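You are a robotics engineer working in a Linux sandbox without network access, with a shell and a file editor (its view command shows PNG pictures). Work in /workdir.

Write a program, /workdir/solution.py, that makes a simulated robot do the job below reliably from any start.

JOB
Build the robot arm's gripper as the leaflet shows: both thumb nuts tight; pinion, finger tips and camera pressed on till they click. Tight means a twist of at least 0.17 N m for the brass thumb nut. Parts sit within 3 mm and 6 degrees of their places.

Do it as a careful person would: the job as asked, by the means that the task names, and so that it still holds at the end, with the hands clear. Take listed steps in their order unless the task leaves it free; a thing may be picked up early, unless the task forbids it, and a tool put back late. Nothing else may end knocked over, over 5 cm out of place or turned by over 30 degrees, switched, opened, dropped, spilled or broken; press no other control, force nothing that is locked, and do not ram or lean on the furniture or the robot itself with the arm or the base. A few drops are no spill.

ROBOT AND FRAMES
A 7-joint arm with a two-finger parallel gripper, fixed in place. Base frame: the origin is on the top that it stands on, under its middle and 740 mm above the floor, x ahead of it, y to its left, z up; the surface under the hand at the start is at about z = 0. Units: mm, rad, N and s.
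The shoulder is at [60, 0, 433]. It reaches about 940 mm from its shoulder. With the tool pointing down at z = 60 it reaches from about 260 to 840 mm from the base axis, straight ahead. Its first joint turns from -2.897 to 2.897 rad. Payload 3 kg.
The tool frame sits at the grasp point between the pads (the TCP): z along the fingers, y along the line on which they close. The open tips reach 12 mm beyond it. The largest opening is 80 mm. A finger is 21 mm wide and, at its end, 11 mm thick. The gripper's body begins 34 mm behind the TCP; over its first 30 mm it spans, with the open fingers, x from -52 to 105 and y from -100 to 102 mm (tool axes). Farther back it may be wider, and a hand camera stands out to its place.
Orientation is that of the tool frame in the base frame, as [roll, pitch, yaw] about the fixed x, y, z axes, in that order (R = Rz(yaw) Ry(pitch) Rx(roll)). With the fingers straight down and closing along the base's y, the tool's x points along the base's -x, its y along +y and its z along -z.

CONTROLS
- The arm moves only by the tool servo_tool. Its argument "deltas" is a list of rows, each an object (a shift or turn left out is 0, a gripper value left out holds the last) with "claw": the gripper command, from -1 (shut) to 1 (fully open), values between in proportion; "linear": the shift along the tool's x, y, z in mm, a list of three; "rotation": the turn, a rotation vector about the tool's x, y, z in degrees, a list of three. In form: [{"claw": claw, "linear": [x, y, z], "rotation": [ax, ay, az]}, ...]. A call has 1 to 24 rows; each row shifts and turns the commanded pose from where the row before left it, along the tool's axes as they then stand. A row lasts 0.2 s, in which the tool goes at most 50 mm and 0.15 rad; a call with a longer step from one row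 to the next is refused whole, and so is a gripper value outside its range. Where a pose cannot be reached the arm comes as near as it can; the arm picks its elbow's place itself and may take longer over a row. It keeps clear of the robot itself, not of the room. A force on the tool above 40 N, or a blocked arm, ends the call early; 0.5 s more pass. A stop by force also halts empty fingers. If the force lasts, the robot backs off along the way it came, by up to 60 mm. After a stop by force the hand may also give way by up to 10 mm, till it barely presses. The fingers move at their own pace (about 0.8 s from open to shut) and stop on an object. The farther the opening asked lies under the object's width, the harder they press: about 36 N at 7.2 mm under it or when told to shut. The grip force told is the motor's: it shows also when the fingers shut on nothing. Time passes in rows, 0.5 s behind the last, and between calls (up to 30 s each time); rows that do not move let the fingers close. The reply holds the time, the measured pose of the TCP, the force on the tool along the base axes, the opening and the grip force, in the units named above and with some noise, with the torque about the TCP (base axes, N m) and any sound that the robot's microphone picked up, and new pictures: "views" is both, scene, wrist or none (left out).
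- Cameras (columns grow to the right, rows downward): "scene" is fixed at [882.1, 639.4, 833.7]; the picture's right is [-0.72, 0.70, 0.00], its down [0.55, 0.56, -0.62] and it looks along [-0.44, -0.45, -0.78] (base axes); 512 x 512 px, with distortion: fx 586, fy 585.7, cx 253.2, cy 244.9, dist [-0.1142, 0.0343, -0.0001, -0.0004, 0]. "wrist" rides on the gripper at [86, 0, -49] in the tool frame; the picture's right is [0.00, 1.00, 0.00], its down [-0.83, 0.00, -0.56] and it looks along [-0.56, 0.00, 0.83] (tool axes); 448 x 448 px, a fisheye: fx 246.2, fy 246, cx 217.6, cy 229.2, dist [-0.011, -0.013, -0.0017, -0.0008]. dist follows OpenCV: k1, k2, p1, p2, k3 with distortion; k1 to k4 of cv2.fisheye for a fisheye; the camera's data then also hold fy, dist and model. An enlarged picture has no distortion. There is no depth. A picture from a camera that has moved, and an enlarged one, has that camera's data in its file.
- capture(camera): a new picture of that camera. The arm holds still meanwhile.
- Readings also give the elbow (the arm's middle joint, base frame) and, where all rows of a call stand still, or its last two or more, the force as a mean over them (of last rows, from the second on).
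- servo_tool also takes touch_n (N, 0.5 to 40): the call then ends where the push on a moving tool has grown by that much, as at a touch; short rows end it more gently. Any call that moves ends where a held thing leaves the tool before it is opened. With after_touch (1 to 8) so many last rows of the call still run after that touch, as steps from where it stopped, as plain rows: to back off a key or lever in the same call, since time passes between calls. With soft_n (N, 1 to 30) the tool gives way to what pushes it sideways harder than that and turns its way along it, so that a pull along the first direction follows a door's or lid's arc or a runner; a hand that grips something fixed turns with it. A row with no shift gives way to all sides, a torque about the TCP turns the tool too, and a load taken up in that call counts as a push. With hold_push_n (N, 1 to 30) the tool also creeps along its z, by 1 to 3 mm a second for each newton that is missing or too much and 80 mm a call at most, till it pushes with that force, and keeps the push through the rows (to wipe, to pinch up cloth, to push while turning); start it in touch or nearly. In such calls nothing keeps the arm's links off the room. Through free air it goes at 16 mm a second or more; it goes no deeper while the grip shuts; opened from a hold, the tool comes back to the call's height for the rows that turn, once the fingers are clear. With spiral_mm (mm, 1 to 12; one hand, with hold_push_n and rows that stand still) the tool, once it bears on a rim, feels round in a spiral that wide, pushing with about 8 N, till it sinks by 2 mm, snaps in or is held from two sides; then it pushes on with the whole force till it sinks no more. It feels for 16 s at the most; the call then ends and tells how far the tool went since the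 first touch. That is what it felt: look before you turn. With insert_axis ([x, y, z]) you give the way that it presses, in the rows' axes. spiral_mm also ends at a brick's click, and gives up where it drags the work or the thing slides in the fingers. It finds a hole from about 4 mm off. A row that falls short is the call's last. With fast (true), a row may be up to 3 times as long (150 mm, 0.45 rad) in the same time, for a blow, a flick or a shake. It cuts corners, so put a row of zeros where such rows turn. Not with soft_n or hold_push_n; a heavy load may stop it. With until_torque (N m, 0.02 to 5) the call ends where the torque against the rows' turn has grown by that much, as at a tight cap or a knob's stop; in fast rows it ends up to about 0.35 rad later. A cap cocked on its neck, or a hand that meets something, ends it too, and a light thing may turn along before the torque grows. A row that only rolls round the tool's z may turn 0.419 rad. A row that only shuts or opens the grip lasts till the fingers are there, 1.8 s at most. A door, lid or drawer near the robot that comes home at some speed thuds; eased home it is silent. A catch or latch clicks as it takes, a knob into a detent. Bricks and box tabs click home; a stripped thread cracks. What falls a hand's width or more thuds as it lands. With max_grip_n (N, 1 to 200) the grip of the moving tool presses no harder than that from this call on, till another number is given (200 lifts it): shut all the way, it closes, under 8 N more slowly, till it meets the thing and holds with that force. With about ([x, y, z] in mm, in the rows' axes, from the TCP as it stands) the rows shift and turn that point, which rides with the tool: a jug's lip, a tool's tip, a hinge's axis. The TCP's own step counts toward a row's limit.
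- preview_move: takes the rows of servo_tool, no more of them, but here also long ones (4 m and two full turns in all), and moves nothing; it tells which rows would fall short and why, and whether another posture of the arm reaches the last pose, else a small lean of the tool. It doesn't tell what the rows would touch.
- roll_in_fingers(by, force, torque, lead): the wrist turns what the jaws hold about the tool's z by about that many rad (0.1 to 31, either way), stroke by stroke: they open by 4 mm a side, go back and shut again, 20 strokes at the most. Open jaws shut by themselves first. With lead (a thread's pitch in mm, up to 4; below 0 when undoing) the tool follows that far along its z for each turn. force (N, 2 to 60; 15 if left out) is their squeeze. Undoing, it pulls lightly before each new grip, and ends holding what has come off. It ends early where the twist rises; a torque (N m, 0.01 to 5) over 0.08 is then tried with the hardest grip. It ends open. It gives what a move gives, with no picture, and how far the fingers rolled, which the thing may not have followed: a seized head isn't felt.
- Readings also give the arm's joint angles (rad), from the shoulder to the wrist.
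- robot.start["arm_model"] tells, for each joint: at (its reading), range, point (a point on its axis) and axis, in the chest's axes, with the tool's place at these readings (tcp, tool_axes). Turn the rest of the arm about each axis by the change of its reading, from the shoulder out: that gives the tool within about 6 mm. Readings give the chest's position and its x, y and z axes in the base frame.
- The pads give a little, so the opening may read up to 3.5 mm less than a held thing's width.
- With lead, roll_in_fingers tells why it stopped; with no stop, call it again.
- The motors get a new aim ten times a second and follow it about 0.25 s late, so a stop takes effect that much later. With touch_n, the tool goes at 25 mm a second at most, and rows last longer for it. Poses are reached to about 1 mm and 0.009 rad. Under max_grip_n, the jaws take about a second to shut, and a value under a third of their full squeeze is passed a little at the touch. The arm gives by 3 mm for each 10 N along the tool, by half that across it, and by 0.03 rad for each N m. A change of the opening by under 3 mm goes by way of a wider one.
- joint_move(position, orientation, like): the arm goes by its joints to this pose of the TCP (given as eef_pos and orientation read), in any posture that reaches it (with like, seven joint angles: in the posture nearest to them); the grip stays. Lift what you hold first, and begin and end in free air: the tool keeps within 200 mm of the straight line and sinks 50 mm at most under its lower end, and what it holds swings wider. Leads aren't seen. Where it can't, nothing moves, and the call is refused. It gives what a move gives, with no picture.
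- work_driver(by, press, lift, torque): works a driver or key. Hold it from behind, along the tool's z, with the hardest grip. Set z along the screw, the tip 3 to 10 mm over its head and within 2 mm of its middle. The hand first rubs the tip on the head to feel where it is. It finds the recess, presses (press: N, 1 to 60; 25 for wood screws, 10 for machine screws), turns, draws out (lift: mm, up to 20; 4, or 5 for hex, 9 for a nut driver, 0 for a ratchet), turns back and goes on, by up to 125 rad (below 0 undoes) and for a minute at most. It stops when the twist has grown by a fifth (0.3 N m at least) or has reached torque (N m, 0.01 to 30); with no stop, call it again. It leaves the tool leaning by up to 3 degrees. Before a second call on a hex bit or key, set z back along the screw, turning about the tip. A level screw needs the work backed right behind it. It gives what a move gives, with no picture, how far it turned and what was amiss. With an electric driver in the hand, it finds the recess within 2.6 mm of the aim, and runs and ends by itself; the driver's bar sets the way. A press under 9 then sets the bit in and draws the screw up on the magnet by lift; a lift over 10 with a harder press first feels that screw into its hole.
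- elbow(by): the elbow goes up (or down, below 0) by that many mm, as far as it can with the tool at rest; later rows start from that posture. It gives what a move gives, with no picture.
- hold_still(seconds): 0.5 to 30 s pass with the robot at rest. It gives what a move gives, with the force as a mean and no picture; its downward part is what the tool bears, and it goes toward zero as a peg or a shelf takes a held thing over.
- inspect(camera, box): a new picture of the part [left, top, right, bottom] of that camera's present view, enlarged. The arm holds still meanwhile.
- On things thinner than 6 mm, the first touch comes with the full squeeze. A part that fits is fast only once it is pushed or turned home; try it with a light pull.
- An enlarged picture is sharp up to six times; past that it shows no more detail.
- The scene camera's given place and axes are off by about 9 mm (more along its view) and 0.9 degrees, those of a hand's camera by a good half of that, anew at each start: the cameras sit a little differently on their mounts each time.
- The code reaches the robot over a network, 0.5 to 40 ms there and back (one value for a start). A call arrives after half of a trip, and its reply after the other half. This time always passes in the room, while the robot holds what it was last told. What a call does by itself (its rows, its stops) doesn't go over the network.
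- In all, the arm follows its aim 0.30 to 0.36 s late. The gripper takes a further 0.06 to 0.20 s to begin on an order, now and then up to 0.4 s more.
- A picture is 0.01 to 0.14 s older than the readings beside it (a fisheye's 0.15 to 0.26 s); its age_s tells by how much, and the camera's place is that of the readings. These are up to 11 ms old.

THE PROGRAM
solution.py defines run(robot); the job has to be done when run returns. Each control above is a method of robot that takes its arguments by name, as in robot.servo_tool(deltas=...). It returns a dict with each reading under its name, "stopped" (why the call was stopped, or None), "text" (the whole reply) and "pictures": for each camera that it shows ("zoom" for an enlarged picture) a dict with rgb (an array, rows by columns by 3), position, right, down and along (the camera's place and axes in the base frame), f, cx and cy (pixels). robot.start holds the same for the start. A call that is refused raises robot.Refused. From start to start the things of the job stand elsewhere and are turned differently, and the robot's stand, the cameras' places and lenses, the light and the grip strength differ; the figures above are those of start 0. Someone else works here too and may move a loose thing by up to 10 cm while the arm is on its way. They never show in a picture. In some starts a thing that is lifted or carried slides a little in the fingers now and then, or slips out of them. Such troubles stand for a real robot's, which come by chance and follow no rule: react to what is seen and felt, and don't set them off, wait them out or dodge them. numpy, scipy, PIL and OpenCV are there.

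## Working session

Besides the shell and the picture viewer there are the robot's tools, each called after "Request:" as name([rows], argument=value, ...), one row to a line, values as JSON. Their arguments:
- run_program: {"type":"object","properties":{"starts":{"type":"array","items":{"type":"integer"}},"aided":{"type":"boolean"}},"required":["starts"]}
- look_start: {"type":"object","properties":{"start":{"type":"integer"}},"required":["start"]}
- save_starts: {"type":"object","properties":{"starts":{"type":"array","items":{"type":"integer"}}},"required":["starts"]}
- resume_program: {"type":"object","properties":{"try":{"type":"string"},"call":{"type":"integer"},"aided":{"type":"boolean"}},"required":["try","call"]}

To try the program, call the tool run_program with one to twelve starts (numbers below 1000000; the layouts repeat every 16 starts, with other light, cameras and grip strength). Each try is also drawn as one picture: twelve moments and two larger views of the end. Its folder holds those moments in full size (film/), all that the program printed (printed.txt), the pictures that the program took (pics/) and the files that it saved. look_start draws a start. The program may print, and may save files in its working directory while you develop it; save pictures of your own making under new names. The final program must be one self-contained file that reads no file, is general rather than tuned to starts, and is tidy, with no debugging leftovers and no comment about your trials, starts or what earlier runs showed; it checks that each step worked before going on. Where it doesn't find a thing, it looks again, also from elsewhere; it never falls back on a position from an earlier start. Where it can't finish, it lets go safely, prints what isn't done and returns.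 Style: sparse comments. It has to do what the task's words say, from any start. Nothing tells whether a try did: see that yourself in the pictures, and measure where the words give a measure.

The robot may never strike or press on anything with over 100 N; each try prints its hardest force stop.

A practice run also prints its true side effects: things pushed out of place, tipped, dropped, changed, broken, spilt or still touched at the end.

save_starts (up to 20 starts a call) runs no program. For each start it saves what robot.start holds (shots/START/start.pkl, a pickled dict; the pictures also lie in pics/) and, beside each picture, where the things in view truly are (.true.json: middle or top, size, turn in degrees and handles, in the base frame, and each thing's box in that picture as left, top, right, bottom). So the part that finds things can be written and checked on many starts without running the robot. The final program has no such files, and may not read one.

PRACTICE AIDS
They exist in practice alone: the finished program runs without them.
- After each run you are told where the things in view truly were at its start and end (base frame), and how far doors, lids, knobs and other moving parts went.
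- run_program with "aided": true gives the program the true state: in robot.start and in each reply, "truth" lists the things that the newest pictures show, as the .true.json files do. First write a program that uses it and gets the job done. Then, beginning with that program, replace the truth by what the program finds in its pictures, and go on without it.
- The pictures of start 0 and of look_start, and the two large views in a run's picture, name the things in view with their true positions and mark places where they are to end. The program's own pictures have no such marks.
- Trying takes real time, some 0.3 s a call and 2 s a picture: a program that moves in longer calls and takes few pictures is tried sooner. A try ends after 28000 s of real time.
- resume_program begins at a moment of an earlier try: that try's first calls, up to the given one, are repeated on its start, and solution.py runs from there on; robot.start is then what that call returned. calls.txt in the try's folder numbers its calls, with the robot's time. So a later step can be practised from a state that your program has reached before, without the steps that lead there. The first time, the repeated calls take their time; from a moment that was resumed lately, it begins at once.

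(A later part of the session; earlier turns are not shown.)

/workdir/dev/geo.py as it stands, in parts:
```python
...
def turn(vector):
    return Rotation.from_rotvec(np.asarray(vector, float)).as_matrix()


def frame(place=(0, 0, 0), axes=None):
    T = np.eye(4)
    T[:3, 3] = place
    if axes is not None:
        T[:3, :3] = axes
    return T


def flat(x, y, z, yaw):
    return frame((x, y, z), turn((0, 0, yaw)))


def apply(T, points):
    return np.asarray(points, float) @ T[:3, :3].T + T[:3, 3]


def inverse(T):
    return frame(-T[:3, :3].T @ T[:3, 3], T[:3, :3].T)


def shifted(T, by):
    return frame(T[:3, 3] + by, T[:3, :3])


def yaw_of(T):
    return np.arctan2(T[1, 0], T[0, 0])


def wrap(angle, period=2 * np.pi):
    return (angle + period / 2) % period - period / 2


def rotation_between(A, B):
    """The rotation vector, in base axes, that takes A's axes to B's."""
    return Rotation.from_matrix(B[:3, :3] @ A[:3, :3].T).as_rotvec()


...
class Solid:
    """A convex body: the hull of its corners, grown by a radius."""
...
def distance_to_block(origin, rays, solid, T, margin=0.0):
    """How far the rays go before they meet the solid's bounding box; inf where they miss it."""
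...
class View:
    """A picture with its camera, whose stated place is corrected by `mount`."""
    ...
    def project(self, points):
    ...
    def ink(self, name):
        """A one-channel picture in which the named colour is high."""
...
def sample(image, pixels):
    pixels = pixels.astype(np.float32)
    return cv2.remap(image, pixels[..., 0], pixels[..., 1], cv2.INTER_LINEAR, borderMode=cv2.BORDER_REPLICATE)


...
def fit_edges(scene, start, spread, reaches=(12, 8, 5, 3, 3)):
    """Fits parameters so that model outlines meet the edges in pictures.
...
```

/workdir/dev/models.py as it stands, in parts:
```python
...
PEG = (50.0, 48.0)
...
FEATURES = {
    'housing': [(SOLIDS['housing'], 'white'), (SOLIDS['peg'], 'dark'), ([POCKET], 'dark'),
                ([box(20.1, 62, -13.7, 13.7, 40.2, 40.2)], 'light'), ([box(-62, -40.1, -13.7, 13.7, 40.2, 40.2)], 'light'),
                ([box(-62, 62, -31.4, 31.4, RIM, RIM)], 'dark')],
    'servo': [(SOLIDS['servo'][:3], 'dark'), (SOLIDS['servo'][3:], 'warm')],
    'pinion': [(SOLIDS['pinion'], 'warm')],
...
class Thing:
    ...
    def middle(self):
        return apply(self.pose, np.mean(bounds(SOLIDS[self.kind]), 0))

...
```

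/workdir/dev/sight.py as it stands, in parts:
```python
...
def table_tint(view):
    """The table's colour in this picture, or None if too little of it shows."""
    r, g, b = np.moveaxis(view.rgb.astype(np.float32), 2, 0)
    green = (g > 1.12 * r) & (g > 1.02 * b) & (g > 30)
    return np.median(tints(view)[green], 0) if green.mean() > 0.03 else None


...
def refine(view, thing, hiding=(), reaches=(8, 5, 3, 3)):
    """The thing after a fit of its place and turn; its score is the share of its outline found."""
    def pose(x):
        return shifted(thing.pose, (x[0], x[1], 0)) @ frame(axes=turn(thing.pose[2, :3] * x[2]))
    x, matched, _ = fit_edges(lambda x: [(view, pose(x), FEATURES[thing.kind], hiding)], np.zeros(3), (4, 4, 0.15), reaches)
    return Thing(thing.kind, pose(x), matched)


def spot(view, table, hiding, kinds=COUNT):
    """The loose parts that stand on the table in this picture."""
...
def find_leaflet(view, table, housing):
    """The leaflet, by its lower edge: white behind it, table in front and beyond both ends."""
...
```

View /workdir/tmp/a.png

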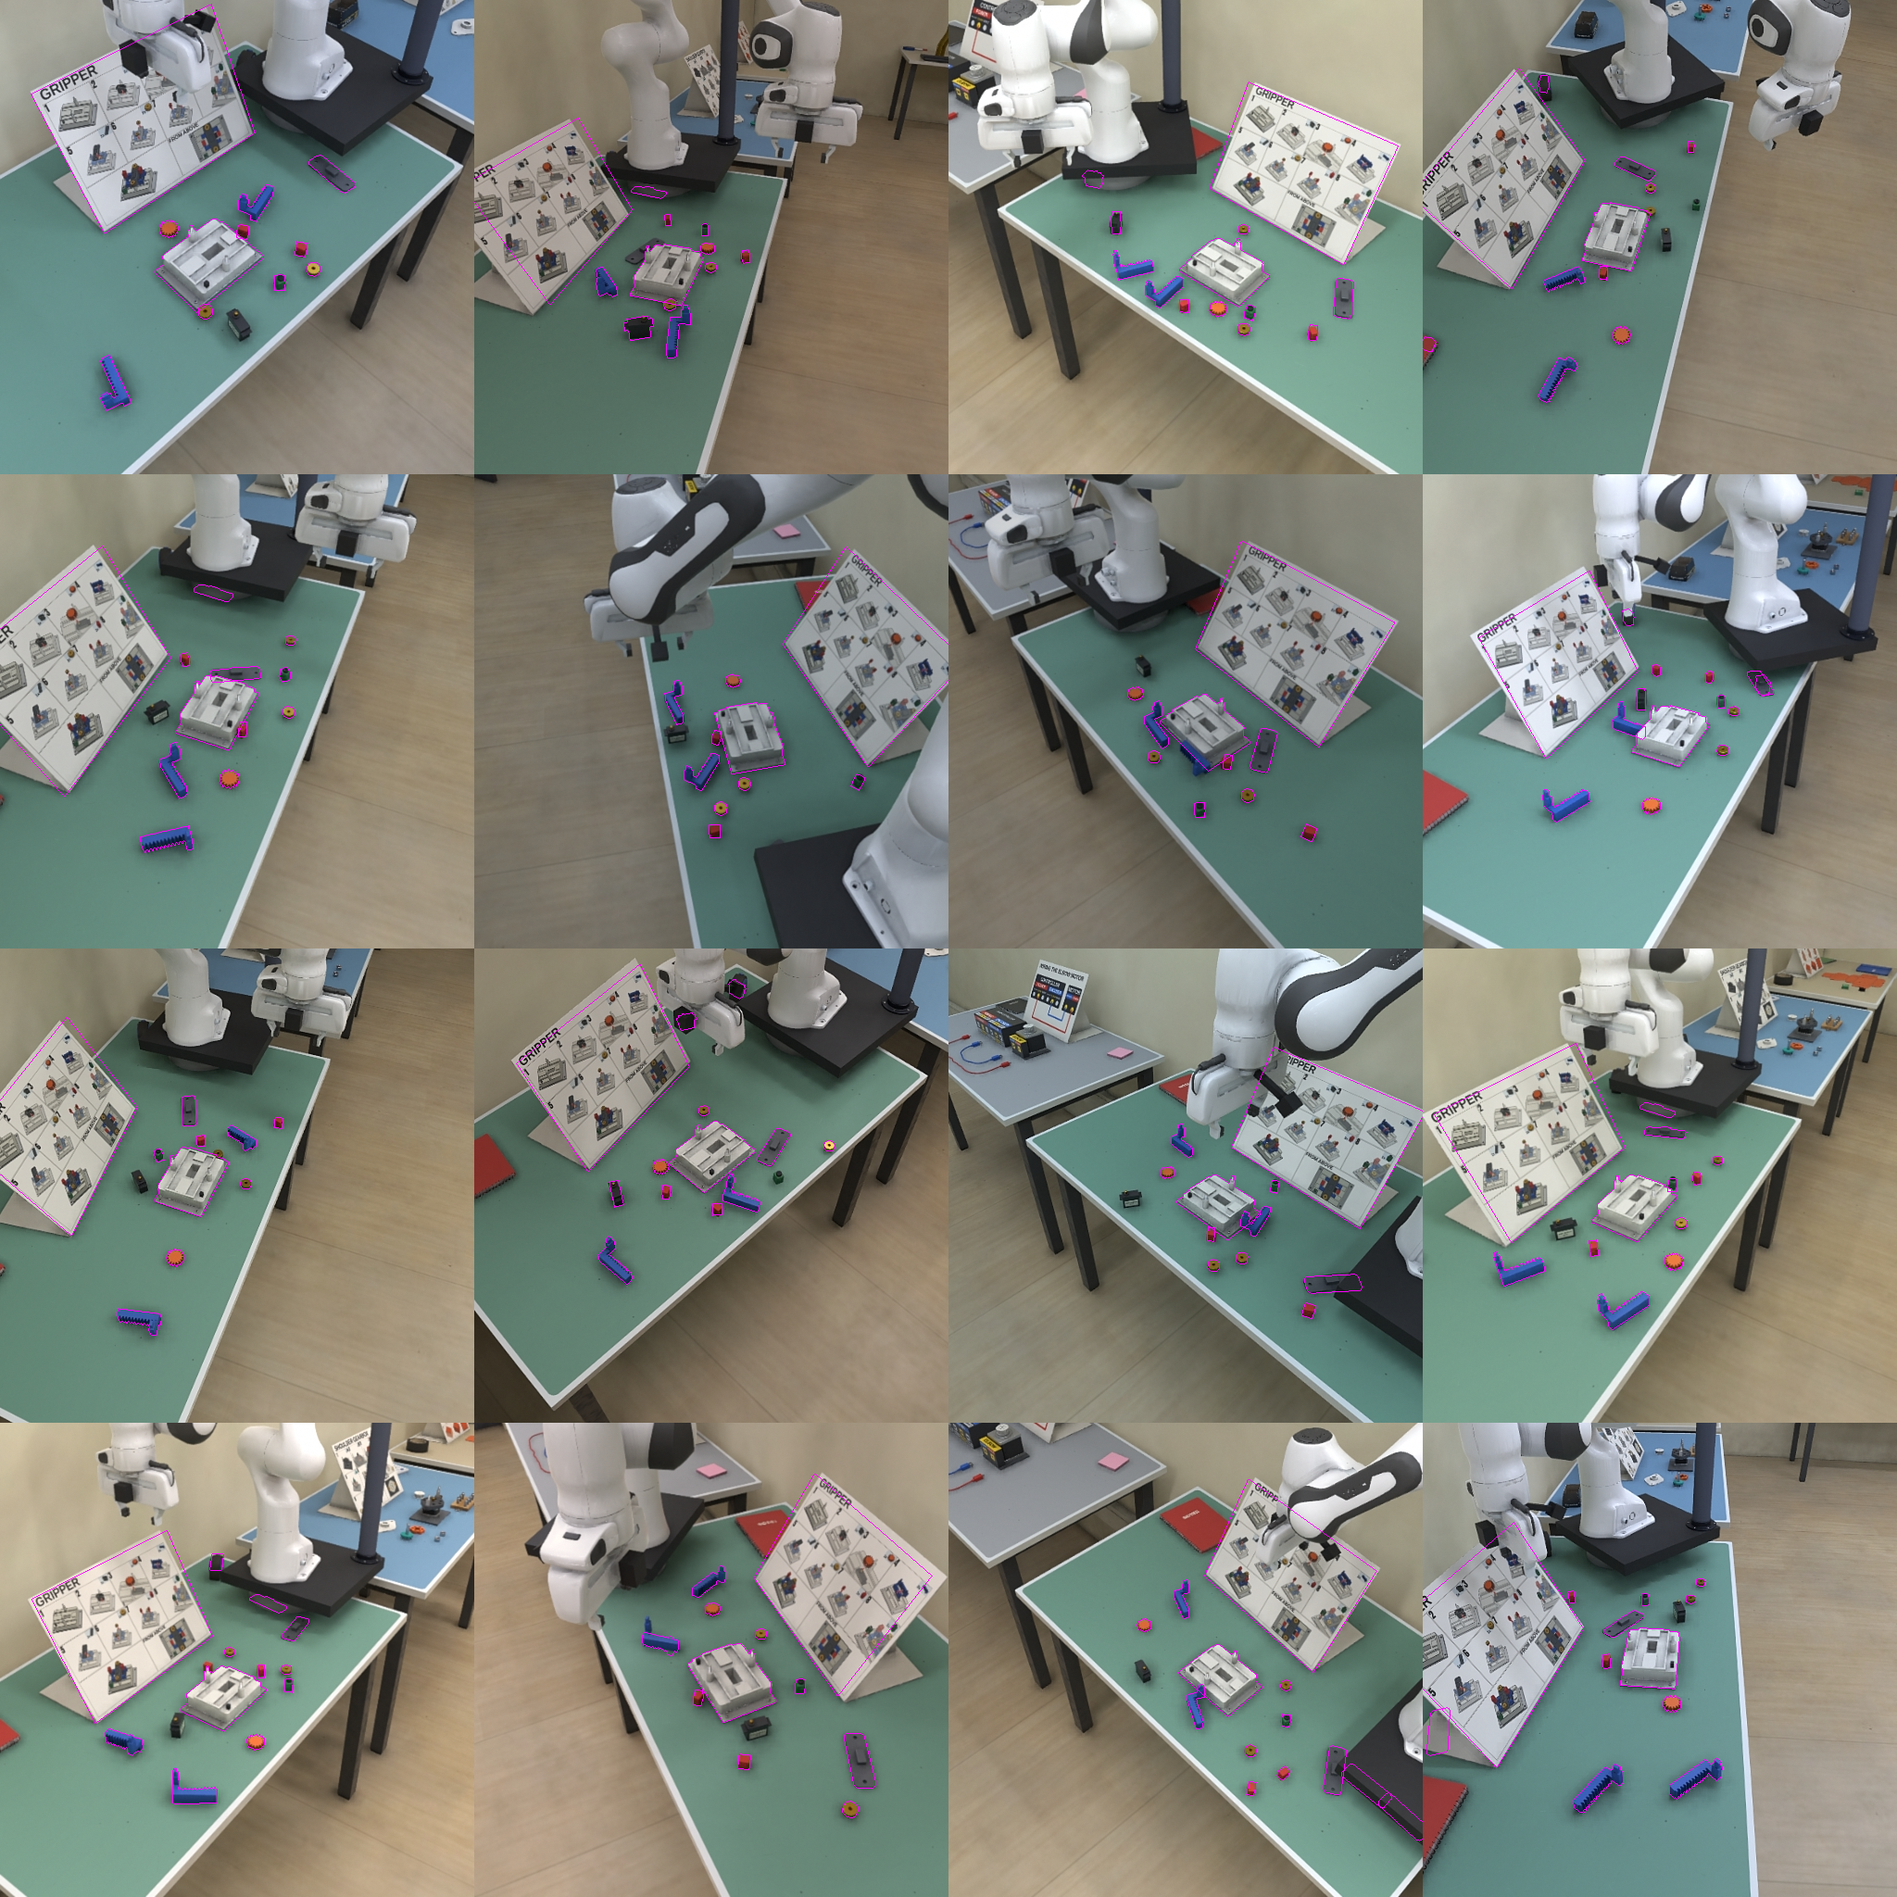

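```bash
cd /workdir && cat > dev/arm.py <<'E'


# ---------------------------------------------------------------- the arm's shape and reach

SHOULDER = np.array([60.0, 0.0, 433.0])
UP = np.array([0.0, 0.0, 1.0])


def down(yaw):
    c, s = np.cos(yaw), np.sin(yaw)
    return np.array([[c, s, 0], [s, -c, 0], [0, 0, -1.0]])


def backed(T, by):
    return shifted(T, -by * T[:3, 2])


def raised(T, height):
    return shifted(T, UP * max(height - T[2, 3], 0))


def lean_of(T):
    axis = np.cross(-UP, T[:3, 2])
    return axis / max(np.linalg.norm(axis), 1e-9) * np.arctan2(np.linalg.norm(axis), -T[2, 2])


def bearing(place):
    return np.arctan2(place[1] - SHOULDER[1], place[0] - SHOULDER[0])


def wrist_turn(T):
    """How far the hand is turned on the arm, counted so that its blind sector is never crossed."""
    return wrap(yaw_of(turn(-lean_of(T)) @ T[:3, :3]) - np.pi - bearing(T[:3, 3]) - 0.785) + 0.785


def wrist_of(T):
    flange = T[:3, 3] - 207 * T[:3, 2]
    inward = np.cross(T[:3, 2], np.cross(SHOULDER - flange, T[:3, 2]))
    return flange + 88 * inward / np.linalg.norm(inward)


def in_reach(T):
    return 215 < np.linalg.norm(wrist_of(T) - SHOULDER) < 708 and -1.95 < wrist_turn(T) < 3.45


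def hand_blocks(opening):
    """The hand in the tool frame, as (x0, x1, y0, y1, front); each block reaches back for good."""
    h = opening / 2
    fingers = [(-10.5, 10.5, *sorted((side * h, side * (h + thick))), front)
               for side in (-1, 1) for thick, front in ((11.5, 12), (23, -3.5), (28, -19.5))]
    return np.array([*fingers, (-35, 35, -104, 104, -28), (-55, 0, -24, 24, -42.5), (-45, 0, -60, 60, -40),
                     (79, 103, -15, 15, -46), (0, 103, -15, 15, -57), (-70, 70, -70, 70, -100)])


def hand_solids(opening):
    """What shows of the hand in its own camera."""
    h = opening / 2
    fingers = [Solid([(x, side * y, z) for x in (-10.5, 10.5) for y, z in section])
               for side in (-1, 1) for section in (((h, 12), (h + 11.5, 12), (h, -9), (h + 12, -9)),
                                                   ((h + 7, -3), (h + 13, -3), (h + 12, -34), (h + 27, -34), (h + 27, -20)))]
    return [*fingers, box(-32, 32, -102, 102, -100, -33)]


def path_between(A, B, step=45.0):
    """Poses from A to B, one to a row; the line bends away from the arm's own foot."""
    least = min(np.linalg.norm((A[:3, 3] - SHOULDER)[:2]), np.linalg.norm((B[:3, 3] - SHOULDER)[:2]), 350)
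    ends = np.array([[*T[:3, 3], *lean_of(T), wrist_turn(T)] for T in (A, B)])
    shares = np.linspace(0, 1, 101)

    def states(shares):
        state = ends[0] + np.outer(shares, ends[1] - ends[0])
        out = state[:, :2] - SHOULDER[:2]
        state[:, :2] = SHOULDER[:2] + out * np.maximum(least / np.linalg.norm(out, axis=1, keepdims=True), 1)
        state[:, 6] += np.pi + np.unwrap(bearing(state.T))
        return state

    change = np.diff(states(shares), axis=0)
    turning = np.linalg.norm(change[:, 3:6], axis=1) + np.abs(change[:, 6])
    rows = np.r_[0, np.cumsum(np.maximum(np.linalg.norm(change[:, :3], axis=1) / step, turning / 0.135) + 1e-9)]
    at = np.interp(np.linspace(0, rows[-1], int(rows[-1]) + 2)[1:], rows, shares)
    return [frame(s[:3], turn(s[3:6]) @ down(s[6])) for s in states(at)]


def rows_through(start, poses):
    steps = [inverse(A) @ B for A, B in zip([start, *poses], poses)]
    return [{'linear': D[:3, 3].tolist(), 'rotation': Rotation.from_matrix(D[:3, :3]).as_rotvec(degrees=True).tolist()}
            for D in steps]


# ---------------------------------------------------------------- driving the arm

class Arm:
    def __init__(self, robot):
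        self.robot = robot
        self.note(robot.start)
        self.aim = self.pose.copy()
        self.lens = View(robot.start['pictures']['wrist'])
        self.mount = inverse(self.pose) @ self.lens.stated
        self.at_rest = True

    def note(self, reply):
        self.reply = reply
        self.pose = frame(reply['eef_pos'], Rotation.from_euler('xyz', reply['orientation']).as_matrix())
        self.width = reply['grip_width']
        self.force = np.array(reply.get('mean force', reply['contact_force']))
        self.clicked = 'click' in reply['text']

    def follow(self, poses, **options):
        """Runs through the poses; False if the call was cut short."""
        rows = rows_through(self.aim, poses)
        self.at_rest = False
        for first in range(0, len(rows), 24):
            self.note(self.robot.servo_tool(deltas=rows[first:first + 24], **options))
            if self.reply['stopped'] or 'commanded pose' in self.reply['text']:
                self.aim = self.pose.copy()
                return False
        self.aim = poses[-1] if np.linalg.norm((poses[-1] - self.pose)[:3, 3]) < 15 else self.pose.copy()
        return True

    def move(self, T, step=45.0, rest=0, **options):
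        done = self.follow(path_between(self.aim, T, step) + [T] * rest, **options)
        self.at_rest = done and rest > 1
        return done

    def can_follow(self, poses):
        few = [poses[i] for i in np.unique(np.linspace(0, len(poses) - 1, 24).round().astype(int))]
        return 'fall short' not in self.robot.preview_move(deltas=rows_through(self.aim, few))['text']

    def settle(self, T, within=0.4):
        """Goes to T and takes out what the arm misses it by."""
        self.move(T, 20, rest=2)
        for _ in range(3):
            miss, askew = (T - self.pose)[:3, 3], rotation_between(self.pose, T)
            if np.hypot(*miss[:2]) < within and np.linalg.norm(askew) < 0.012:
                break
            self.move(frame(self.aim[:3, 3] + 0.7 * miss, turn(0.6 * askew) @ self.aim[:3, :3]), rest=2)

    def grip(self, opening, **options):
        self.note(self.robot.servo_tool(deltas=[{'claw': float(np.clip(opening / 40 - 1, -1, 1))}], **options))

    def pixel_of(self, points, T):
        self.lens.pose = T @ self.mount
        return self.lens.project(points)

    def look(self, point, half):
        """An enlarged picture that spans `half` mm to each side of the point."""
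        if not self.at_rest:
            self.note(self.robot.hold_still(seconds=0.5))
            self.at_rest = True
        centre = self.pixel_of(point, self.pose)[0]
        size = self.lens.rgb.shape[0]
        reach = np.clip(np.arctan2(half, np.linalg.norm(point - self.lens.pose[:3, 3])) * self.lens.focal[0], 30, size / 2)
        centre = np.clip(centre, reach, size - reach)
        box = [int(v) for v in (*(centre - reach), *(centre + reach))]
        view = View(self.robot.inspect(camera='wrist', box=box)['pictures']['zoom'])
        view.tool, view.pose = self.pose.copy(), self.pose @ self.mount
        view.hand = [(solid, view.tool) for solid in hand_solids(self.width)]
        return view


# ---------------------------------------------------------------- what stands about

class Room:
    def __init__(self):
        self.fixed = [Thing('stand', np.eye(4))]
        self.loose = []

    def points(self, without=None):
        return np.concatenate([thing.points for thing in self.fixed + self.loose if thing is not without])

    def blocks(self):
        return [block for thing in self.fixed for block in thing.blocks]


def clearance(T, blocks, points, most=15.0):
    """How far the hand at T, and the forearm, stay from the points and the table."""
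    corners = np.array([(x, y, front) for x0, x1, y0, y1, front in blocks for x in (x0, x1) for y in (y0, y1)])
    heights = apply(T, corners)[:, 2]
    least = min(most, heights[np.abs(corners[:, 2] - 12) > 0.1].min())
    local = (points - T[:3, 3]) @ T[:3, :3]
    local = local[(np.abs(local[:, 0] - 20) < 90 + most) & (np.abs(local[:, 1]) < 104 + most) & (local[:, 2] < blocks[:, 4].max() + most)]
    for x0, x1, y0, y1, front in blocks:
        x, y, z = local[local[:, 2] < front + least].T
        if len(x):
            gaps = np.maximum([np.abs(x - (x0 + x1) / 2) - (x1 - x0) / 2, np.abs(y - (y0 + y1) / 2) - (y1 - y0) / 2, z - front], 0)
            least = min(least, np.sqrt((gaps ** 2).sum(0).min()))
    wrist = wrist_of(T)
    high = points[points[:, 2] > wrist[2] - 90]
    for joint in (wrist, 0.8 * wrist + 0.2 * SHOULDER, T[:3, 3] - 207 * T[:3, 2]):
        if len(high):
            least = min(least, np.linalg.norm(high - joint, axis=1).min() - 72)
    return least
E
cat > dev/job0.py <<'E'


# ---------------------------------------------------------------- getting about and looking

class GiveUp(Exception):
    pass


class Scout:
    """Moves the hand about the room and keeps track of where things are."""

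    def __init__(self, robot):
        self.robot = robot
        self.arm = Arm(robot)
        self.room = Room()
        self.table = None
        self.housing = None
        self.held = None

    def blocks(self):
        blocks = hand_blocks(self.arm.width)
        if self.held:
            low, high = self.held.points.min(0), self.held.points.max(0)
            blocks = np.vstack([blocks, (low[0], high[0], low[1], high[1], high[2])])
        return blocks

    def route(self, goal, then=()):
        """The lowest clear way to goal from which the arm can also go on through `then`; None if there is none."""
        start, blocks, points = self.arm.aim, self.blocks(), self.room.points()
        room = min(10.0, clearance(goal, blocks, points) - 0.5)
        top = max(start[2, 3], goal[2, 3])
        ways = [[]] + [[raised(start, h), raised(goal, h)] for h in (top, 100, 125, 150, 190, 250, 330) if h >= top]
        for via in ways if room > 0 else ():
            stops = [start, *via, goal]
            legs = list(zip(stops, stops[1:]))
            checked = [T for A, B in legs[bool(via):] for T in path_between(A, B, 12)]
            if all(in_reach(T) and clearance(T, blocks, points) > room for T in checked):
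                poses = [T for A, B in legs if not np.allclose(A, B) for T in path_between(A, B) + [B]] + [goal]
                if self.arm.can_follow(poses + list(then)):
                    return poses
        return None

    def travel(self, goal, then=()):
        poses = self.route(goal, then)
        self.arm.at_rest = poses is not None and self.arm.follow(poses + [goal])
        return self.arm.at_rest

    def viewpoints(self, target, height, slants, towards=None):
        """Poses from which the camera sees the target, the handiest first."""
        turns = np.r_[wrist_turn(self.arm.aim), np.linspace(-1.57, 3.14, 7)]
        options = []
        for slant in slants:
            for side in np.arange(8 if slant else 1) * np.pi / 4:
                eye = target + height * np.array([np.tan(slant) * np.cos(side), np.tan(slant) * np.sin(side), 1])
                if towards is not None and (target - eye)[:2] @ towards[:2] < 0:
                    continue
                for wrist in turns:
                    axes = down(wrist + np.pi + bearing(eye))
                    T = frame(eye - axes @ self.arm.mount[:3, 3], axes)
                    column, row = self.arm.pixel_of(target, T)[0]
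                    if in_reach(T) and 130 < column < 310 and 60 < row < 230:
                        effort = np.linalg.norm((T - self.arm.aim)[:3, 3]) + 90 * abs(wrist_turn(T) - turns[0])
                        options.append((effort + 500 * slant + abs(column - 218), len(options), eye, T))
        return [(eye, T) for _, _, eye, T in sorted(options)]

    def go_and_look(self, target, half, height, slants=(0, 0.3, 0.55, 0.75), towards=None, part=None):
        """A picture of the target from the best place that the hand can get to, or None."""
        marks = part.points[::25] if part else target[None]

        def hidden(eye):
            ways = np.linalg.norm(marks - eye, axis=1)
            rays = (marks - eye) / ways[:, None]
            return np.mean(np.min([distance_to_block(eye, rays, *block) for block in self.room.blocks()], 0) < ways - 8)

        options = self.viewpoints(target, height, slants, towards)
        if part:
            options.sort(key=lambda option: round(5 * hidden(option[0])))
        blocks, points = self.blocks(), self.room.points()
        free = (T for _, T in options if clearance(T, blocks, points) > 10)
        for _, T in zip(range(8), free):
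            if self.travel(T):
                return self.arm.look(target, half)
        return None

    def find_housing(self):
        """Finds housing and leaflet in the scene camera, then measures the housing with the hand's."""
        scene = View(self.robot.start['pictures']['scene'])
        for swing in (0.6, -1.2, 0.6, None):
            table = table_tint(scene)
            rough = None if table is None else find_housing(scene, table)
            leaflet = rough and find_leaflet(scene, table, rough)
            if leaflet:
                break
            if swing is None:
                raise GiveUp('the housing and the leaflet were not found')
            about = frame(SHOULDER) @ flat(0, 0, 0, swing) @ frame(-SHOULDER)
            self.arm.move(raised(self.arm.aim, 340))
            self.arm.move(about @ self.arm.aim, rest=2)
            scene = View(self.robot.capture(camera='scene')['pictures']['scene'])
        rough = refine(scene, rough, reaches=(4, 3, 2, 2))
        self.room.fixed += [rough, leaflet]
        self.calibrate(rough)
        rough.pose = rough.pose @ flat(0, 0, 0, np.pi * (rough.pose[:3, 0] @ self.housing.pose[:3, 0] < 0))
        error = self.housing.pose @ inverse(rough.pose)
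        self.scene_pose = error @ scene.pose
        self.room.fixed[1:] = [self.housing, Thing('peg', self.housing.pose), Thing('leaflet', error @ leaflet.pose)]

    def calibrate(self, rough):
        """Fits the housing's place and the camera's mount together, from all round."""
        arm, place = self.arm, rough.pose[:3, 3]
        first = self.go_and_look(place + 30 * UP, 130, 250)
        self.table = first and table_tint(first)
        housing = self.table is not None and find_housing(first, self.table)
        if not housing:
            raise GiveUp('the hand camera does not find the housing')
        ends = [refine(first, Thing('housing', housing.pose @ flat(0, 0, 0, a))) for a in (0, np.pi)]
        housing = min(ends, key=lambda h: sample(first.ink('light'), first.project(apply(h.pose, (*PEG, 46)))[None])[0, 0])
        place, views = housing.pose[:3, 3], [first]
        stations = [(-1.5, -40, 0, 150, 0), (-1.5, 60, 50, 140, 0), (0, -20, -50, 140, 0), (0.8, 30, 0, 140, -0.3),
                    (1.6, -30, 0, 150, 0), (3.0, 0, 50, 140, 0.35), (3.0, -60, -30, 140, 0)]
        for wrist, back, side, height, tilt in stations if wrist_turn(arm.aim) < 0.8 else stations[::-1]:
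            axes = down(wrist + np.pi + bearing(place))
            if self.travel(frame(place + axes @ (back, side, -height), axes @ turn((0, tilt, 0)))):
                views.append(arm.look(place + 30 * UP, 90))
        mount = arm.mount

        def scene(x):
            for view in views:
                view.pose = view.tool @ mount @ frame(x[4:7], turn(x[7:]))
            return [(view, flat(*x[:4]), FEATURES['housing'], view.hand) for view in views]

        start = np.r_[place[:2], 0, yaw_of(housing.pose), np.zeros(6)]
        spread = (8, 8, 0.5, 0.05, 6, 6, 6, 0.015, 0.015, 0.015)
        DEBUG(views=views, housing=housing, mount=mount)
        x, matched, _ = fit_edges(scene, start, spread, (50, 35, 25, 16, 10, 6, 4, 3, 3))
        print('calibration', x.round(3), matched)
        if matched < 0.6:
            raise GiveUp('the housing could not be measured')
        self.housing = Thing('housing', flat(*x[:4]))
        arm.mount = mount @ frame(x[4:7], turn(x[7:]))
E
cat > dev/debug.py <<'E'


import pickle, time
np.set_printoptions(suppress=True, linewidth=200, precision=3)
LOG = []
def DEBUG(**k):
    for v in k.get('views', []): v.inks = {}
    def plain(v):
        if isinstance(v, View): return dict(picture=v.picture, pose=v.pose.copy(), tool=getattr(v, 'tool', None), width=getattr(v, 'width', None))
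        if isinstance(v, Thing): return (v.kind, v.pose.copy(), v.score)
        if isinstance(v, (list, tuple)): return [plain(u) for u in v]
        return v
    with open('log.pkl', 'ab') as f: pickle.dump({n: plain(v) for n, v in k.items()}, f)
_look = Arm.look
def look(self, *a):
    v = _look(self, *a); v.width = self.width; return v
Arm.look = look
E
cat > tmp/e2.py <<'E'
def run(robot):
    s = Scout(robot); s.find_housing(); print(s.arm.reply['time'])
    H = s.housing.pose
    for k in (-1, 0, 1):
        t = apply(H, (k * 260, 20, 0))
        v = s.go_and_look(t, 230, 340, towards=k * H[:3, 0], slants=(0.3, 0.55) if k else (0, 0.3))
        if v is None: print('no view', k); continue
        tb = table_tint(v)
        parts = spot(v, tb, s.room.blocks() + v.hand)
        DEBUG(survey=v, fixed=s.room.fixed, parts=parts, scene_pose=s.scene_pose)
        print(k, s.arm.reply['time'], [(p.kind, *p.middle[:2].round().astype(int).tolist(), round(p.score, 2)) for p in parts])
E
cat dev/geo.py dev/models.py dev/sight.py dev/arm.py dev/job0.py dev/debug.py tmp/e2.py > solution.py
```

```text
(no output)
```

Request:
run_program(starts=[1,7])

```text
start 1: the program ran to its end; ended at 36 s after 96 calls; force stops 0; side effects: none; picture: runs/014_start1/film.png
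truly, at the start (base frame, mm): black gripper servo middle [629.0, 198.0, 23.0], turned -66.0 degrees; blue toothed jaw middle [624.0, 276.0, 29.0], turned -165.0 degrees; blue toothed jaw middle [525.0, 61.0, 29.0], turned 50.0 degrees; grey bridge plate middle [372.0, 101.0, 8.0], turned 71.0 degrees; orange pinion middle [322.0, 245.0, 6.0], turned -60.0 degrees; red finger tip middle [235.0, 109.0, 12.0], turned 112.0 degrees; red finger tip middle [340.0, 344.0, 12.0], turned -149.0 degrees; brass thumb nut middle [544.0, 228.0, 8.0], turned 107.0 degrees; brass thumb nut middle [399.0, 275.0, 7.0], turned -107.0 degrees; green camera middle [250.0, 218.0, 14.0], turned 18.0 degrees
truly, at the end (base frame, mm): black gripper servo middle [629.0, 198.0, 23.0], turned -66.0 degrees; blue toothed jaw middle [624.0, 276.0, 29.0], turned -165.0 degrees; blue toothed jaw middle [525.0, 61.0, 29.0], turned 50.0 degrees; grey bridge plate middle [372.0, 101.0, 8.0], turned 71.0 degrees; orange pinion middle [322.0, 245.0, 6.0], turned -60.0 degrees; red finger tip middle [235.0, 109.0, 12.0], turned 112.0 degrees; red finger tip middle [340.0, 344.0, 12.0], turned -149.0 degrees; brass thumb nut middle [544.0, 228.0, 8.0], turned 107.0 degrees; brass thumb nut middle [399.0, 275.0, 7.0], turned -107.0 degrees; green camera middle [250.0, 218.0, 14.0], turned 18.0 degrees; leaflet middle [434.0, -116.0, 133.0], turned 177.0 degrees
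calibration [449.998 190.105  -0.124  -0.002   3.891  -0.564  13.86    0.001  -0.003  -0.   ] 0.9266976744186046
27.9
no view -1
no view 0
no view 1

start 7: the program ran to its end; ended at 40 s after 33 calls; force stops 0; side effects: none; picture: runs/014_start7/film.png
truly, at the start (base frame, mm): black gripper servo middle [422.0, 164.0, 23.0], turned 65.0 degrees; blue toothed jaw middle [470.0, 246.0, 29.0], turned -49.0 degrees; blue toothed jaw middle [659.0, 449.0, 29.0], turned 25.0 degrees; grey bridge plate middle [108.0, 169.0, 8.0], turned -6.0 degrees; orange pinion middle [505.0, 504.0, 6.0], turned 14.0 degrees; red finger tip middle [225.0, 111.0, 12.0], turned -78.0 degrees; red finger tip middle [343.0, 32.0, 12.0], turned -142.0 degrees; brass thumb nut middle [227.0, 270.0, 7.0], turned -46.0 degrees; brass thumb nut middle [310.0, 397.0, 7.0], turned -28.0 degrees; green camera middle [240.0, 223.0, 14.0], turned 86.0 degrees; leaflet middle [594.0, 68.0, 133.0], turned -135.0 degrees
truly, at the end (base frame, mm): black gripper servo middle [422.0, 164.0, 23.0], turned 65.0 degrees; blue toothed jaw middle [470.0, 246.0, 29.0], turned -49.0 degrees; blue toothed jaw middle [659.0, 449.0, 29.0], turned 25.0 degrees; grey bridge plate middle [108.0, 169.0, 8.0], turned -6.0 degrees; orange pinion middle [505.0, 504.0, 6.0], turned 14.0 degrees; red finger tip middle [225.0, 111.0, 12.0], turned -78.0 degrees; red finger tip middle [343.0, 32.0, 12.0], turned -142.0 degrees; brass thumb nut middle [227.0, 270.0, 7.0], turned -46.0 degrees; brass thumb nut middle [310.0, 397.0, 7.0], turned -28.0 degrees; green camera middle [240.0, 223.0, 14.0], turned 86.0 degrees
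calibration [396.012 311.349  -0.738   0.784   1.453  -0.823  -9.685   0.      0.005   0.011] 0.9054112554112554
26.7
-1 33.5 [('nut', 228, 270, 0.91), ('tip', 343, 33, 0.78), ('tip', 225, 112, 0.73), ('bridge', 105, 168, 0.52), ('servo', 423, 164, 0.42), ('camera', 241, 224, 0.38)]
0 35.8 [('nut', 310, 399, 0.87), ('nut', 227, 271, 0.74), ('jaw', 471, 248, 0.71), ('bridge', 105, 171, 0.45), ('tip', 343, 32, 0.43), ('tip', 224, 112, 0.39), ('camera', 243, 227, 0.39)]
1 39.7 [('jaw', 660, 449, 0.84), ('pinion', 506, 504, 0.78), ('nut', 311, 398, 0.78), ('nut', 229, 272, 0.7), ('jaw', 468, 248, 0.63), ('camera', 242, 229, 0.52)]
```

```bash
cd /workdir && cat >> dev/debug.py <<'E'
class Spy:
    def __init__(s, robot): s.r = robot; s.n = 0
    def __getattr__(s, name):
        f = getattr(s.r, name)
        if name in ('start', 'Refused'): return f
        def call(**k):
            r = f(**k); s.n += 1
            with open('spy.txt', 'a') as o:
                keep = [l for l in r['text'].split('\n') if not l.startswith(('chest', 'elbow'))]
                o.write(f"{s.n} {name} {({a: b for a, b in k.items() if a != 'deltas'})} rows={len(k.get('deltas', []))} | " + ' | '.join(keep) + '\n')
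            if r.get('truth'): TRUTH[:] = r['truth']
            return r
        return call
TRUTH = []
E
sed -i 's/    s = Scout(robot); s.find/    s = Scout(Spy(robot)); s.find/' tmp/e2.py; cat dev/geo.py dev/models.py dev/sight.py dev/arm.py dev/job0.py dev/debug.py tmp/e2.py > solution.py
```

```text
(no output)
```

Request:
run_program(starts=[1], aided=true)

```text
start 1: the program ran to its end; ended at 36 s after 96 calls; force stops 0; side effects: none; picture: runs/015_start1/film.png
truly, at the start (base frame, mm): black gripper servo middle [629.0, 198.0, 23.0], turned -66.0 degrees; blue toothed jaw middle [624.0, 276.0, 29.0], turned -165.0 degrees; blue toothed jaw middle [525.0, 61.0, 29.0], turned 50.0 degrees; grey bridge plate middle [372.0, 101.0, 8.0], turned 71.0 degrees; orange pinion middle [322.0, 245.0, 6.0], turned -60.0 degrees; red finger tip middle [235.0, 109.0, 12.0], turned 112.0 degrees; red finger tip middle [340.0, 344.0, 12.0], turned -149.0 degrees; brass thumb nut middle [544.0, 228.0, 8.0], turned 107.0 degrees; brass thumb nut middle [399.0, 275.0, 7.0], turned -107.0 degrees; green camera middle [250.0, 218.0, 14.0], turned 18.0 degrees
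truly, at the end (base frame, mm): black gripper servo middle [629.0, 198.0, 23.0], turned -66.0 degrees; blue toothed jaw middle [624.0, 276.0, 29.0], turned -165.0 degrees; blue toothed jaw middle [525.0, 61.0, 29.0], turned 50.0 degrees; grey bridge plate middle [372.0, 101.0, 8.0], turned 71.0 degrees; orange pinion middle [322.0, 245.0, 6.0], turned -60.0 degrees; red finger tip middle [235.0, 109.0, 12.0], turned 112.0 degrees; red finger tip middle [340.0, 344.0, 12.0], turned -149.0 degrees; brass thumb nut middle [544.0, 228.0, 8.0], turned 107.0 degrees; brass thumb nut middle [399.0, 275.0, 7.0], turned -107.0 degrees; green camera middle [250.0, 218.0, 14.0], turned 18.0 degrees; leaflet middle [434.0, -116.0, 133.0], turned 177.0 degrees
calibration [449.921 189.962  -0.72   -0.001   4.358  -0.783  14.489   0.002  -0.005  -0.002] 0.9336659275683666
27.2
no view -1
no view 0
no view 1
```

```bash
cd /workdir && cut -c1-400 runs/015_start1/spy.txt | head -32
```

```text
1 preview_move {} rows=11 | every row is in reach
2 servo_tool {} rows=12 | time: 6.0 | eef_pos: [501.3, 119.4, 231.3] | orientation: [-3.136, -0.002, 2.508] | contact_force: [-0.1, -0.3, 0.1] | mean force: [0.38, -0.4, -0.06] | moment: [-0.01, -0.03, -0.01] | grip_width: 80.0 | grasp_force: 0.1 | joint angles: [0.614, 0.115, -0.339, 2.541, 0.077, 0.497, 0.843] | joints allow a turn about the tool's z of: [1.222, -4.538]
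3 inspect {'camera': 'wrist', 'box': [100, 0, 336, 236]} rows=0 | 1.05 times; it has an f, cx and cy of its own
4 preview_move {} rows=5 | every row is in reach
5 servo_tool {} rows=6 | time: 8.5 | eef_pos: [467.4, 158.5, 149.5] | orientation: [3.14, 0.0, 2.099] | contact_force: [-0.1, 0.8, 0.2] | mean force: [0.03, 0.18, -0.16] | moment: [0.0, 0.02, 0.01] | grip_width: 80.0 | grasp_force: 0.1 | joint angles: [0.717, 0.328, -0.279, 2.574, 0.349, 0.264, 1.157] | joints allow a turn about the tool's z of: [1.396, -5.934]
6 inspect {'camera': 'wrist', 'box': [99, 33, 333, 267]} rows=0 | 1.27 times; it has an f, cx and cy of its own
7 preview_move {} rows=5 | every row is in reach
8 servo_tool {} rows=6 | time: 10.5 | eef_pos: [459.5, 268.4, 139.5] | orientation: [3.14, 0.0, 2.103] | contact_force: [0.1, -0.6, 0.0] | mean force: [-0.09, 0.76, -0.27] | moment: [0.01, -0.01, -0.01] | grip_width: 80.0 | grasp_force: 0.0 | joint angles: [0.892, 0.429, -0.246, 2.424, 0.333, 0.314, 1.386] | joints allow a turn about the tool's z of: [1.222, -6.109]
9 inspect {'camera': 'wrist', 'box': [66, 170, 256, 360]} rows=0 | 1.83 times; it has an f, cx and cy of its own
10 preview_move {} rows=14 | every row is in reach
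11 servo_tool {} rows=15 | time: 14.3 | eef_pos: [488.5, 156.2, 140.9] | orientation: [-3.141, 0.0, -2.679] | contact_force: [0.4, -0.3, 0.0] | mean force: [0.14, -0.17, 0.0] | moment: [0.04, 0.04, 0.0] | grip_width: 80.0 | grasp_force: 0.0 | joint angles: [0.318, 0.368, 0.024, 2.517, -0.035, 0.257, -0.087] | joints allow a turn about the tool's z of: [2.967, -4.363]
12 inspect {'camera': 'wrist', 'box': [171, 66, 400, 295]} rows=0 | 1.25 times; it has an f, cx and cy of its own
13 preview_move {} rows=11 | every row is in reach
14 servo_tool {} rows=12 | time: 17.5 | eef_pos: [440.5, 163.5, 141.7] | orientation: [3.138, 0.302, -1.883] | contact_force: [-0.3, -0.4, 0.4] | mean force: [-0.14, 0.32, 0.08] | moment: [0.0, -0.04, -0.02] | grip_width: 80.0 | grasp_force: 0.0 | joint angles: [-0.415, 0.438, 0.639, 2.735, -0.166, -0.091, -0.934] | joints allow a turn about the tool's z of: [4.189, -3.665]
15 inspect {'camera': 'wrist', 'box': [104, 83, 329, 308]} rows=0 | 1.58 times; it has an f, cx and cy of its own
16 preview_move {} rows=11 | every row is in reach
17 servo_tool {} rows=12 | time: 20.6 | eef_pos: [435.2, 218.9, 150.5] | orientation: [-3.142, 0.002, -1.082] | contact_force: [-0.4, -0.4, 0.8] | mean force: [0.07, -0.04, -0.31] | moment: [0.02, 0.0, -0.03] | grip_width: 80.0 | grasp_force: 0.1 | joint angles: [0.049, 0.339, 0.389, 2.573, -0.466, 0.283, -1.192] | joints allow a turn about the tool's z of: [4.363, -2.967]
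18 inspect {'camera': 'wrist', 'box': [102, 46, 332, 276]} rows=0 | 1.37 times; it has an f, cx and cy of its own
19 preview_move {} rows=15 | every row is in reach
20 servo_tool {} rows=16 | time: 24.7 | eef_pos: [464.6, 144.7, 140.5] | orientation: [3.14, -0.352, 0.321] | contact_force: [0.0, 0.2, 0.1] | mean force: [0.04, -0.09, -0.2] | moment: [-0.05, 0.02, 0.0] | grip_width: 80.0 | grasp_force: 0.1 | joint angles: [0.014, 0.429, 0.159, 2.379, -2.365, 0.012, -0.953] | joints allow a turn about the tool's z of: [4.189, -3.316]
21 inspect {'camera': 'wrist', 'box': [51, 148, 257, 353]} rows=0 | 1.64 times; it has an f, cx and cy of its own
22 preview_move {} rows=5 | every row is in reach
23 servo_tool {} rows=6 | time: 27.2 | eef_pos: [382.6, 201.3, 141.1] | orientation: [-3.141, -0.004, 0.316] | contact_force: [0.0, -0.4, 0.8] | mean force: [-0.46, -0.33, 0.45] | moment: [0.01, 0.02, -0.02] | grip_width: 80.0 | grasp_force: 0.0 | joint angles: [1.169, 0.667, -0.798, 2.286, -2.178, -0.567, -0.703] | joints allow a turn about the tool's z of: [2.793, -3.491]
24 inspect {'camera': 'wrist', 'box': [138, 2, 384, 248]} rows=0 | 0.68 times; it has an f, cx and cy of its own
25 preview_move {} rows=6 | would fall short: row 3, 4 (row 3: joint 5, 6 at its end (1 is at the shoulder); short by 33.0 mm and 0.017 rad; another posture of the arm reaches the last pose)
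26 preview_move {} rows=9 | would fall short: row 2, 3, 4 (row 2: joint 5, 6 at its end (1 is at the shoulder); short by 12.0 mm and 0.0 rad; another posture of the arm reaches the last pose)
27 preview_move {} rows=12 | would fall short: row 2, 3, 4, 5 (row 2: joint 5, 6 at its end (1 is at the shoulder); short by 7.0 mm and 0.0 rad; another posture of the arm reaches the last pose)
28 preview_move {} rows=8 | would fall short: row 3, 4, 5, 6 (row 3: joint 5, 6 at its end (1 is at the shoulder); short by 7.0 mm and 0.017 rad; another posture of the arm reaches the last pose)
29 preview_move {} rows=11 | would fall short: row 2, 3, 4 (row 2: joint 5, 6 at its end (1 is at the shoulder); short by 12.0 mm and 0.0 rad; another posture of the arm reaches the last pose)
30 preview_move {} rows=14 | would fall short: row 2, 3, 4, 5 (row 2: joint 5, 6 at its end (1 is at the shoulder); short by 7.0 mm and 0.0 rad; another posture of the arm reaches the last pose)
31 preview_move {} rows=7 | would fall short: row 3, 4, 5 (row 3: joint 5, 6 at its end (1 is at the shoulder); short by 28.0 mm and 0.07 rad; another posture of the arm reaches the last pose)
32 preview_move {} rows=12 | would fall short: row 2, 3, 4 (row 2: joint 5, 6 at its end (1 is at the shoulder); short by 12.0 mm and 0.0 rad; another posture of the arm reaches the last pose)
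```

```bash
cd /workdir && cat > dev/chain.py <<'E'


class Chain:
    """The arm's joints."""

    def __init__(self, start):
        model = start['arm_model']
        chest = frame(start['chest position'], np.array(start['chest axes']).T)
        self.zero, self.limits = np.array(model['at']), np.array(model['range']).T
        self.points, self.axes = apply(chest, model['point']), np.array(model['axis']) @ chest[:3, :3].T
        self.tool = chest @ frame(model['tcp'], np.array(model['tool_axes']).T)

    def forward(self, angles):
        T, axes, points = np.eye(4), [], []
        for point, axis, R in zip(self.points, self.axes, turn(self.axes * (angles - self.zero)[:, None])):
            axes.append(T[:3, :3] @ axis)
            points.append(apply(T, point))
            T = T @ frame(point - R @ point, R)
        return T @ self.tool, np.array(axes), np.array(points)

    def posture(self, T):
        """Joint angles for the pose, with the elbow up and the forearm untwisted; None if out of reach."""
        angles = np.array([bearing(wrist_of(T)), 0.4, 0, 2.2, 0, 0.5, -wrist_turn(T)])
        freedom = np.diag([1, 1, 0.3, 1, 0.3, 1, 1])
        for _ in range(60):
            now, axes, points = self.forward(angles)
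            miss = np.r_[(T - now)[:3, 3] / 300, rotation_between(now, T)]
            if np.linalg.norm(miss) < 1e-3:
                return angles
            J = np.vstack([np.cross(axes, now[:3, 3] - points).T / 300, axes.T])
            step = freedom @ J.T @ np.linalg.solve(J @ freedom @ J.T + 0.002 * np.eye(6), miss)
            angles = np.clip(angles + step / max(np.abs(step).max() / 0.3, 1), self.limits[0] + 0.04, self.limits[1] - 0.04)
        return None
E
cat > tmp/e3.py <<'E'
def run(robot):
    robot = Spy(robot); a = Arm(robot); c = Chain(robot.start)
    def P(x, y, z, w, tilt=0): return frame((x, y, z), down(w + np.pi + bearing((x, y))) @ turn((0, tilt, 0)))
    for T in (P(500, 190, 150, 0), P(500, 190, 150, 3), P(780, 250, 130, 3.1, -.6), P(300, 200, 120, -1.5), P(120, 300, 130, 3.1), P(110, 270, 90, 0, .78), P(400, 300, 150, 1.5, .5), P(400, 300, 150, 1.5), P(420, 300, 150, 1.5), P(250, 50, 140, 1.5)):
        q = c.posture(T); t0 = a.reply['time']; q0 = np.array(a.reply['joint angles'])
        if q is None: print('no posture'); continue
        path = [c.forward(q0 + u * (q - q0))[0][:3, 3] for u in np.linspace(0, 1, 9)]
        try:
            a.note(robot.joint_move(position=T[:3, 3].tolist(), orientation=Rotation.from_matrix(T[:3, :3]).as_euler('xyz').tolist(), like=q.tolist()))
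        except robot.Refused as e:
            print('refused', e); continue
        print('dt', round(a.reply['time'] - t0, 1), 'dq', np.abs(q - q0).max().round(2), q.round(2), np.array(a.reply['joint angles']).round(2), 'err', (a.pose - T)[:3, 3].round(1), (rotation_between(T, a.pose) * 1e3).round(), 'z', np.array(path)[:, 2].round())
        a.aim = T; a.move(backed(T, -40), 20, rest=2)
        print('    in', np.array(a.reply['joint angles']).round(2), (a.pose - a.aim)[:3, 3].round(1), (rotation_between(a.aim, a.pose) * 1e3).round())
        a.move(T, 20, rest=2)
E
cat dev/geo.py dev/models.py dev/sight.py dev/arm.py dev/chain.py dev/job0.py dev/debug.py tmp/e3.py > solution.py
```

```text
(no output)
```

Request:
run_program(starts=[0], aided=true)

```text
start 0: the program ran to its end; ended at 57 s after 24 calls; force stops 0; side effects: none; picture: runs/016_start0/film.png
truly, at the start (base frame, mm): black gripper servo middle [559.0, 328.0, 23.0], turned 78.0 degrees; blue toothed jaw middle [782.0, 256.0, 29.0], turned 73.0 degrees; blue toothed jaw middle [328.0, 145.0, 29.0], turned 17.0 degrees; grey bridge plate middle [145.0, 198.0, 8.0], turned -3.0 degrees; orange pinion middle [502.0, 74.0, 6.0], turned -92.0 degrees; red finger tip middle [355.0, 291.0, 12.0], turned -165.0 degrees; red finger tip middle [402.0, 183.0, 12.0], turned 26.0 degrees; brass thumb nut middle [579.0, 264.0, 7.0], turned -120.0 degrees; brass thumb nut middle [372.0, 337.0, 7.0], turned 147.0 degrees; green camera middle [438.0, 314.0, 14.0], turned -22.0 degrees; leaflet middle [388.0, -107.0, 133.0], turned 180.0 degrees
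truly, at the end (base frame, mm): black gripper servo middle [559.0, 328.0, 23.0], turned 78.0 degrees; blue toothed jaw middle [782.0, 256.0, 29.0], turned 73.0 degrees; blue toothed jaw middle [328.0, 145.0, 29.0], turned 17.0 degrees; grey bridge plate middle [145.0, 198.0, 8.0], turned -3.0 degrees; orange pinion middle [502.0, 74.0, 6.0], turned -92.0 degrees; red finger tip middle [355.0, 291.0, 12.0], turned -165.0 degrees; red finger tip middle [402.0, 183.0, 12.0], turned 26.0 degrees; brass thumb nut middle [579.0, 264.0, 7.0], turned -120.0 degrees; brass thumb nut middle [372.0, 337.0, 7.0], turned 147.0 degrees; green camera middle [438.0, 314.0, 14.0], turned -22.0 degrees; leaflet middle [388.0, -107.0, 133.0], turned 180.0 degrees
dt 1.9 dq 0.62 [ 0.41  0.38  0.    2.45  0.    0.32 -0.  ] [ 0.39  0.38  0.02  2.44 -0.03  0.32  0.02] err [ 0.   0.2 -0.4] [-3. -1.  2.] z [343. 322. 300. 277. 253. 228. 203. 177. 150.]
    in [ 0.39  0.49  0.01  2.42 -0.04  0.23  0.03] [-0.3 -0.5  0.3] [-1. -1.  1.]
dt 4.8 dq 3.02 [ 0.41  0.38  0.    2.45  0.    0.32 -3.  ] [ 0.37  0.38  0.03  2.45 -0.04  0.32 -2.98] err [-0.4  0.4 -0.3] [-1.  2.  3.] z [150. 150. 150. 150. 150. 150. 150. 150. 150.]
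    in [ 0.37  0.5   0.03  2.41 -0.06  0.23 -2.96] [ 0.3  0.3 -0.5] [-1.  2.  1.]
no posture
dt 6.9 dq 4.46 [ 0.69  0.27  0.    2.93  0.   -0.06  1.5 ] [ 0.71  0.27  0.01  2.93  0.09 -0.06  1.43] err [ 0.4 -0.1  0.4] [-2. -1. -0.] z [150. 144. 138. 133. 129. 125. 123. 121. 120.]
    in [ 0.68  0.46  0.04  2.87  0.09 -0.18  1.43] [0.4 0.  0. ] [-2. -1. -0.]
dt 6.9 dq 4.52 [ 1.37  0.22  0.    2.96  0.   -0.04 -3.1 ] [ 1.36  0.22 -0.    2.96 -0.06 -0.04 -3.06] err [ 0.1  0.1 -0.5] [0. 2. 3.] z [120. 122. 123. 124. 125. 126. 128. 129. 130.]
    in [ 1.38  0.41 -0.03  2.9  -0.07 -0.18 -3.05] [-0.6 -0.8 -0.2] [0. 2. 1.]
dt 5.0 dq 3.04 [ 1.39  0.51 -0.    2.5  -0.    0.91 -0.  ] [ 1.36  0.51  0.02  2.5  -0.01  0.92  0.01] err [-0.1  0.4 -0.2] [-3.  3. -1.] z [130. 119. 109. 101.  95.  91.  89.  88.  90.]
    in [ 1.36  0.58  0.02  2.55 -0.02  0.8   0.02] [-0.3  1.  -0.5] [ 2. -1. -1.]
dt 1.9 dq 0.8 [ 1.32  0.42 -0.47  2.43 -0.62  0.53 -0.78] [ 1.26  0.41 -0.43  2.42 -0.66  0.55 -0.76] err [0.3 0.4 0.5] [ 0. -2. -1.] z [ 91.  91.  94.  99. 106. 114. 125. 137. 150.]
    in [ 1.24  0.52 -0.44  2.41 -0.69  0.45 -0.73] [-0.4  0.1  0.9] [ 0. -2. -3.]
dt 1.8 dq 0.75 [ 0.72  0.34  0.    2.53  0.    0.27 -1.5 ] [ 0.68  0.34  0.03  2.53 -0.04  0.28 -1.47] err [ 0.3 -0.1  0.4] [-2. -1.  3.] z [150. 146. 143. 141. 141. 142. 144. 147. 150.]
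    in [ 0.69  0.46  0.02  2.5  -0.06  0.18 -1.46] [ 0.4  0.  -0.4] [-2. -1.  4.]
dt 1.0 dq 0.06 [ 0.69  0.36  0.    2.48  0.    0.3  -1.5 ] [ 0.65  0.36  0.04  2.48 -0.05  0.3  -1.46] err [0.  0.  0.1] [-3.  0.  3.] z [151. 151. 151. 151. 150. 150. 150. 150. 150.]
    in [ 0.65  0.48  0.03  2.45 -0.07  0.22 -1.45] [ 0.3 -0.8  1.2] [-2. -1.  3.]
no posture
```

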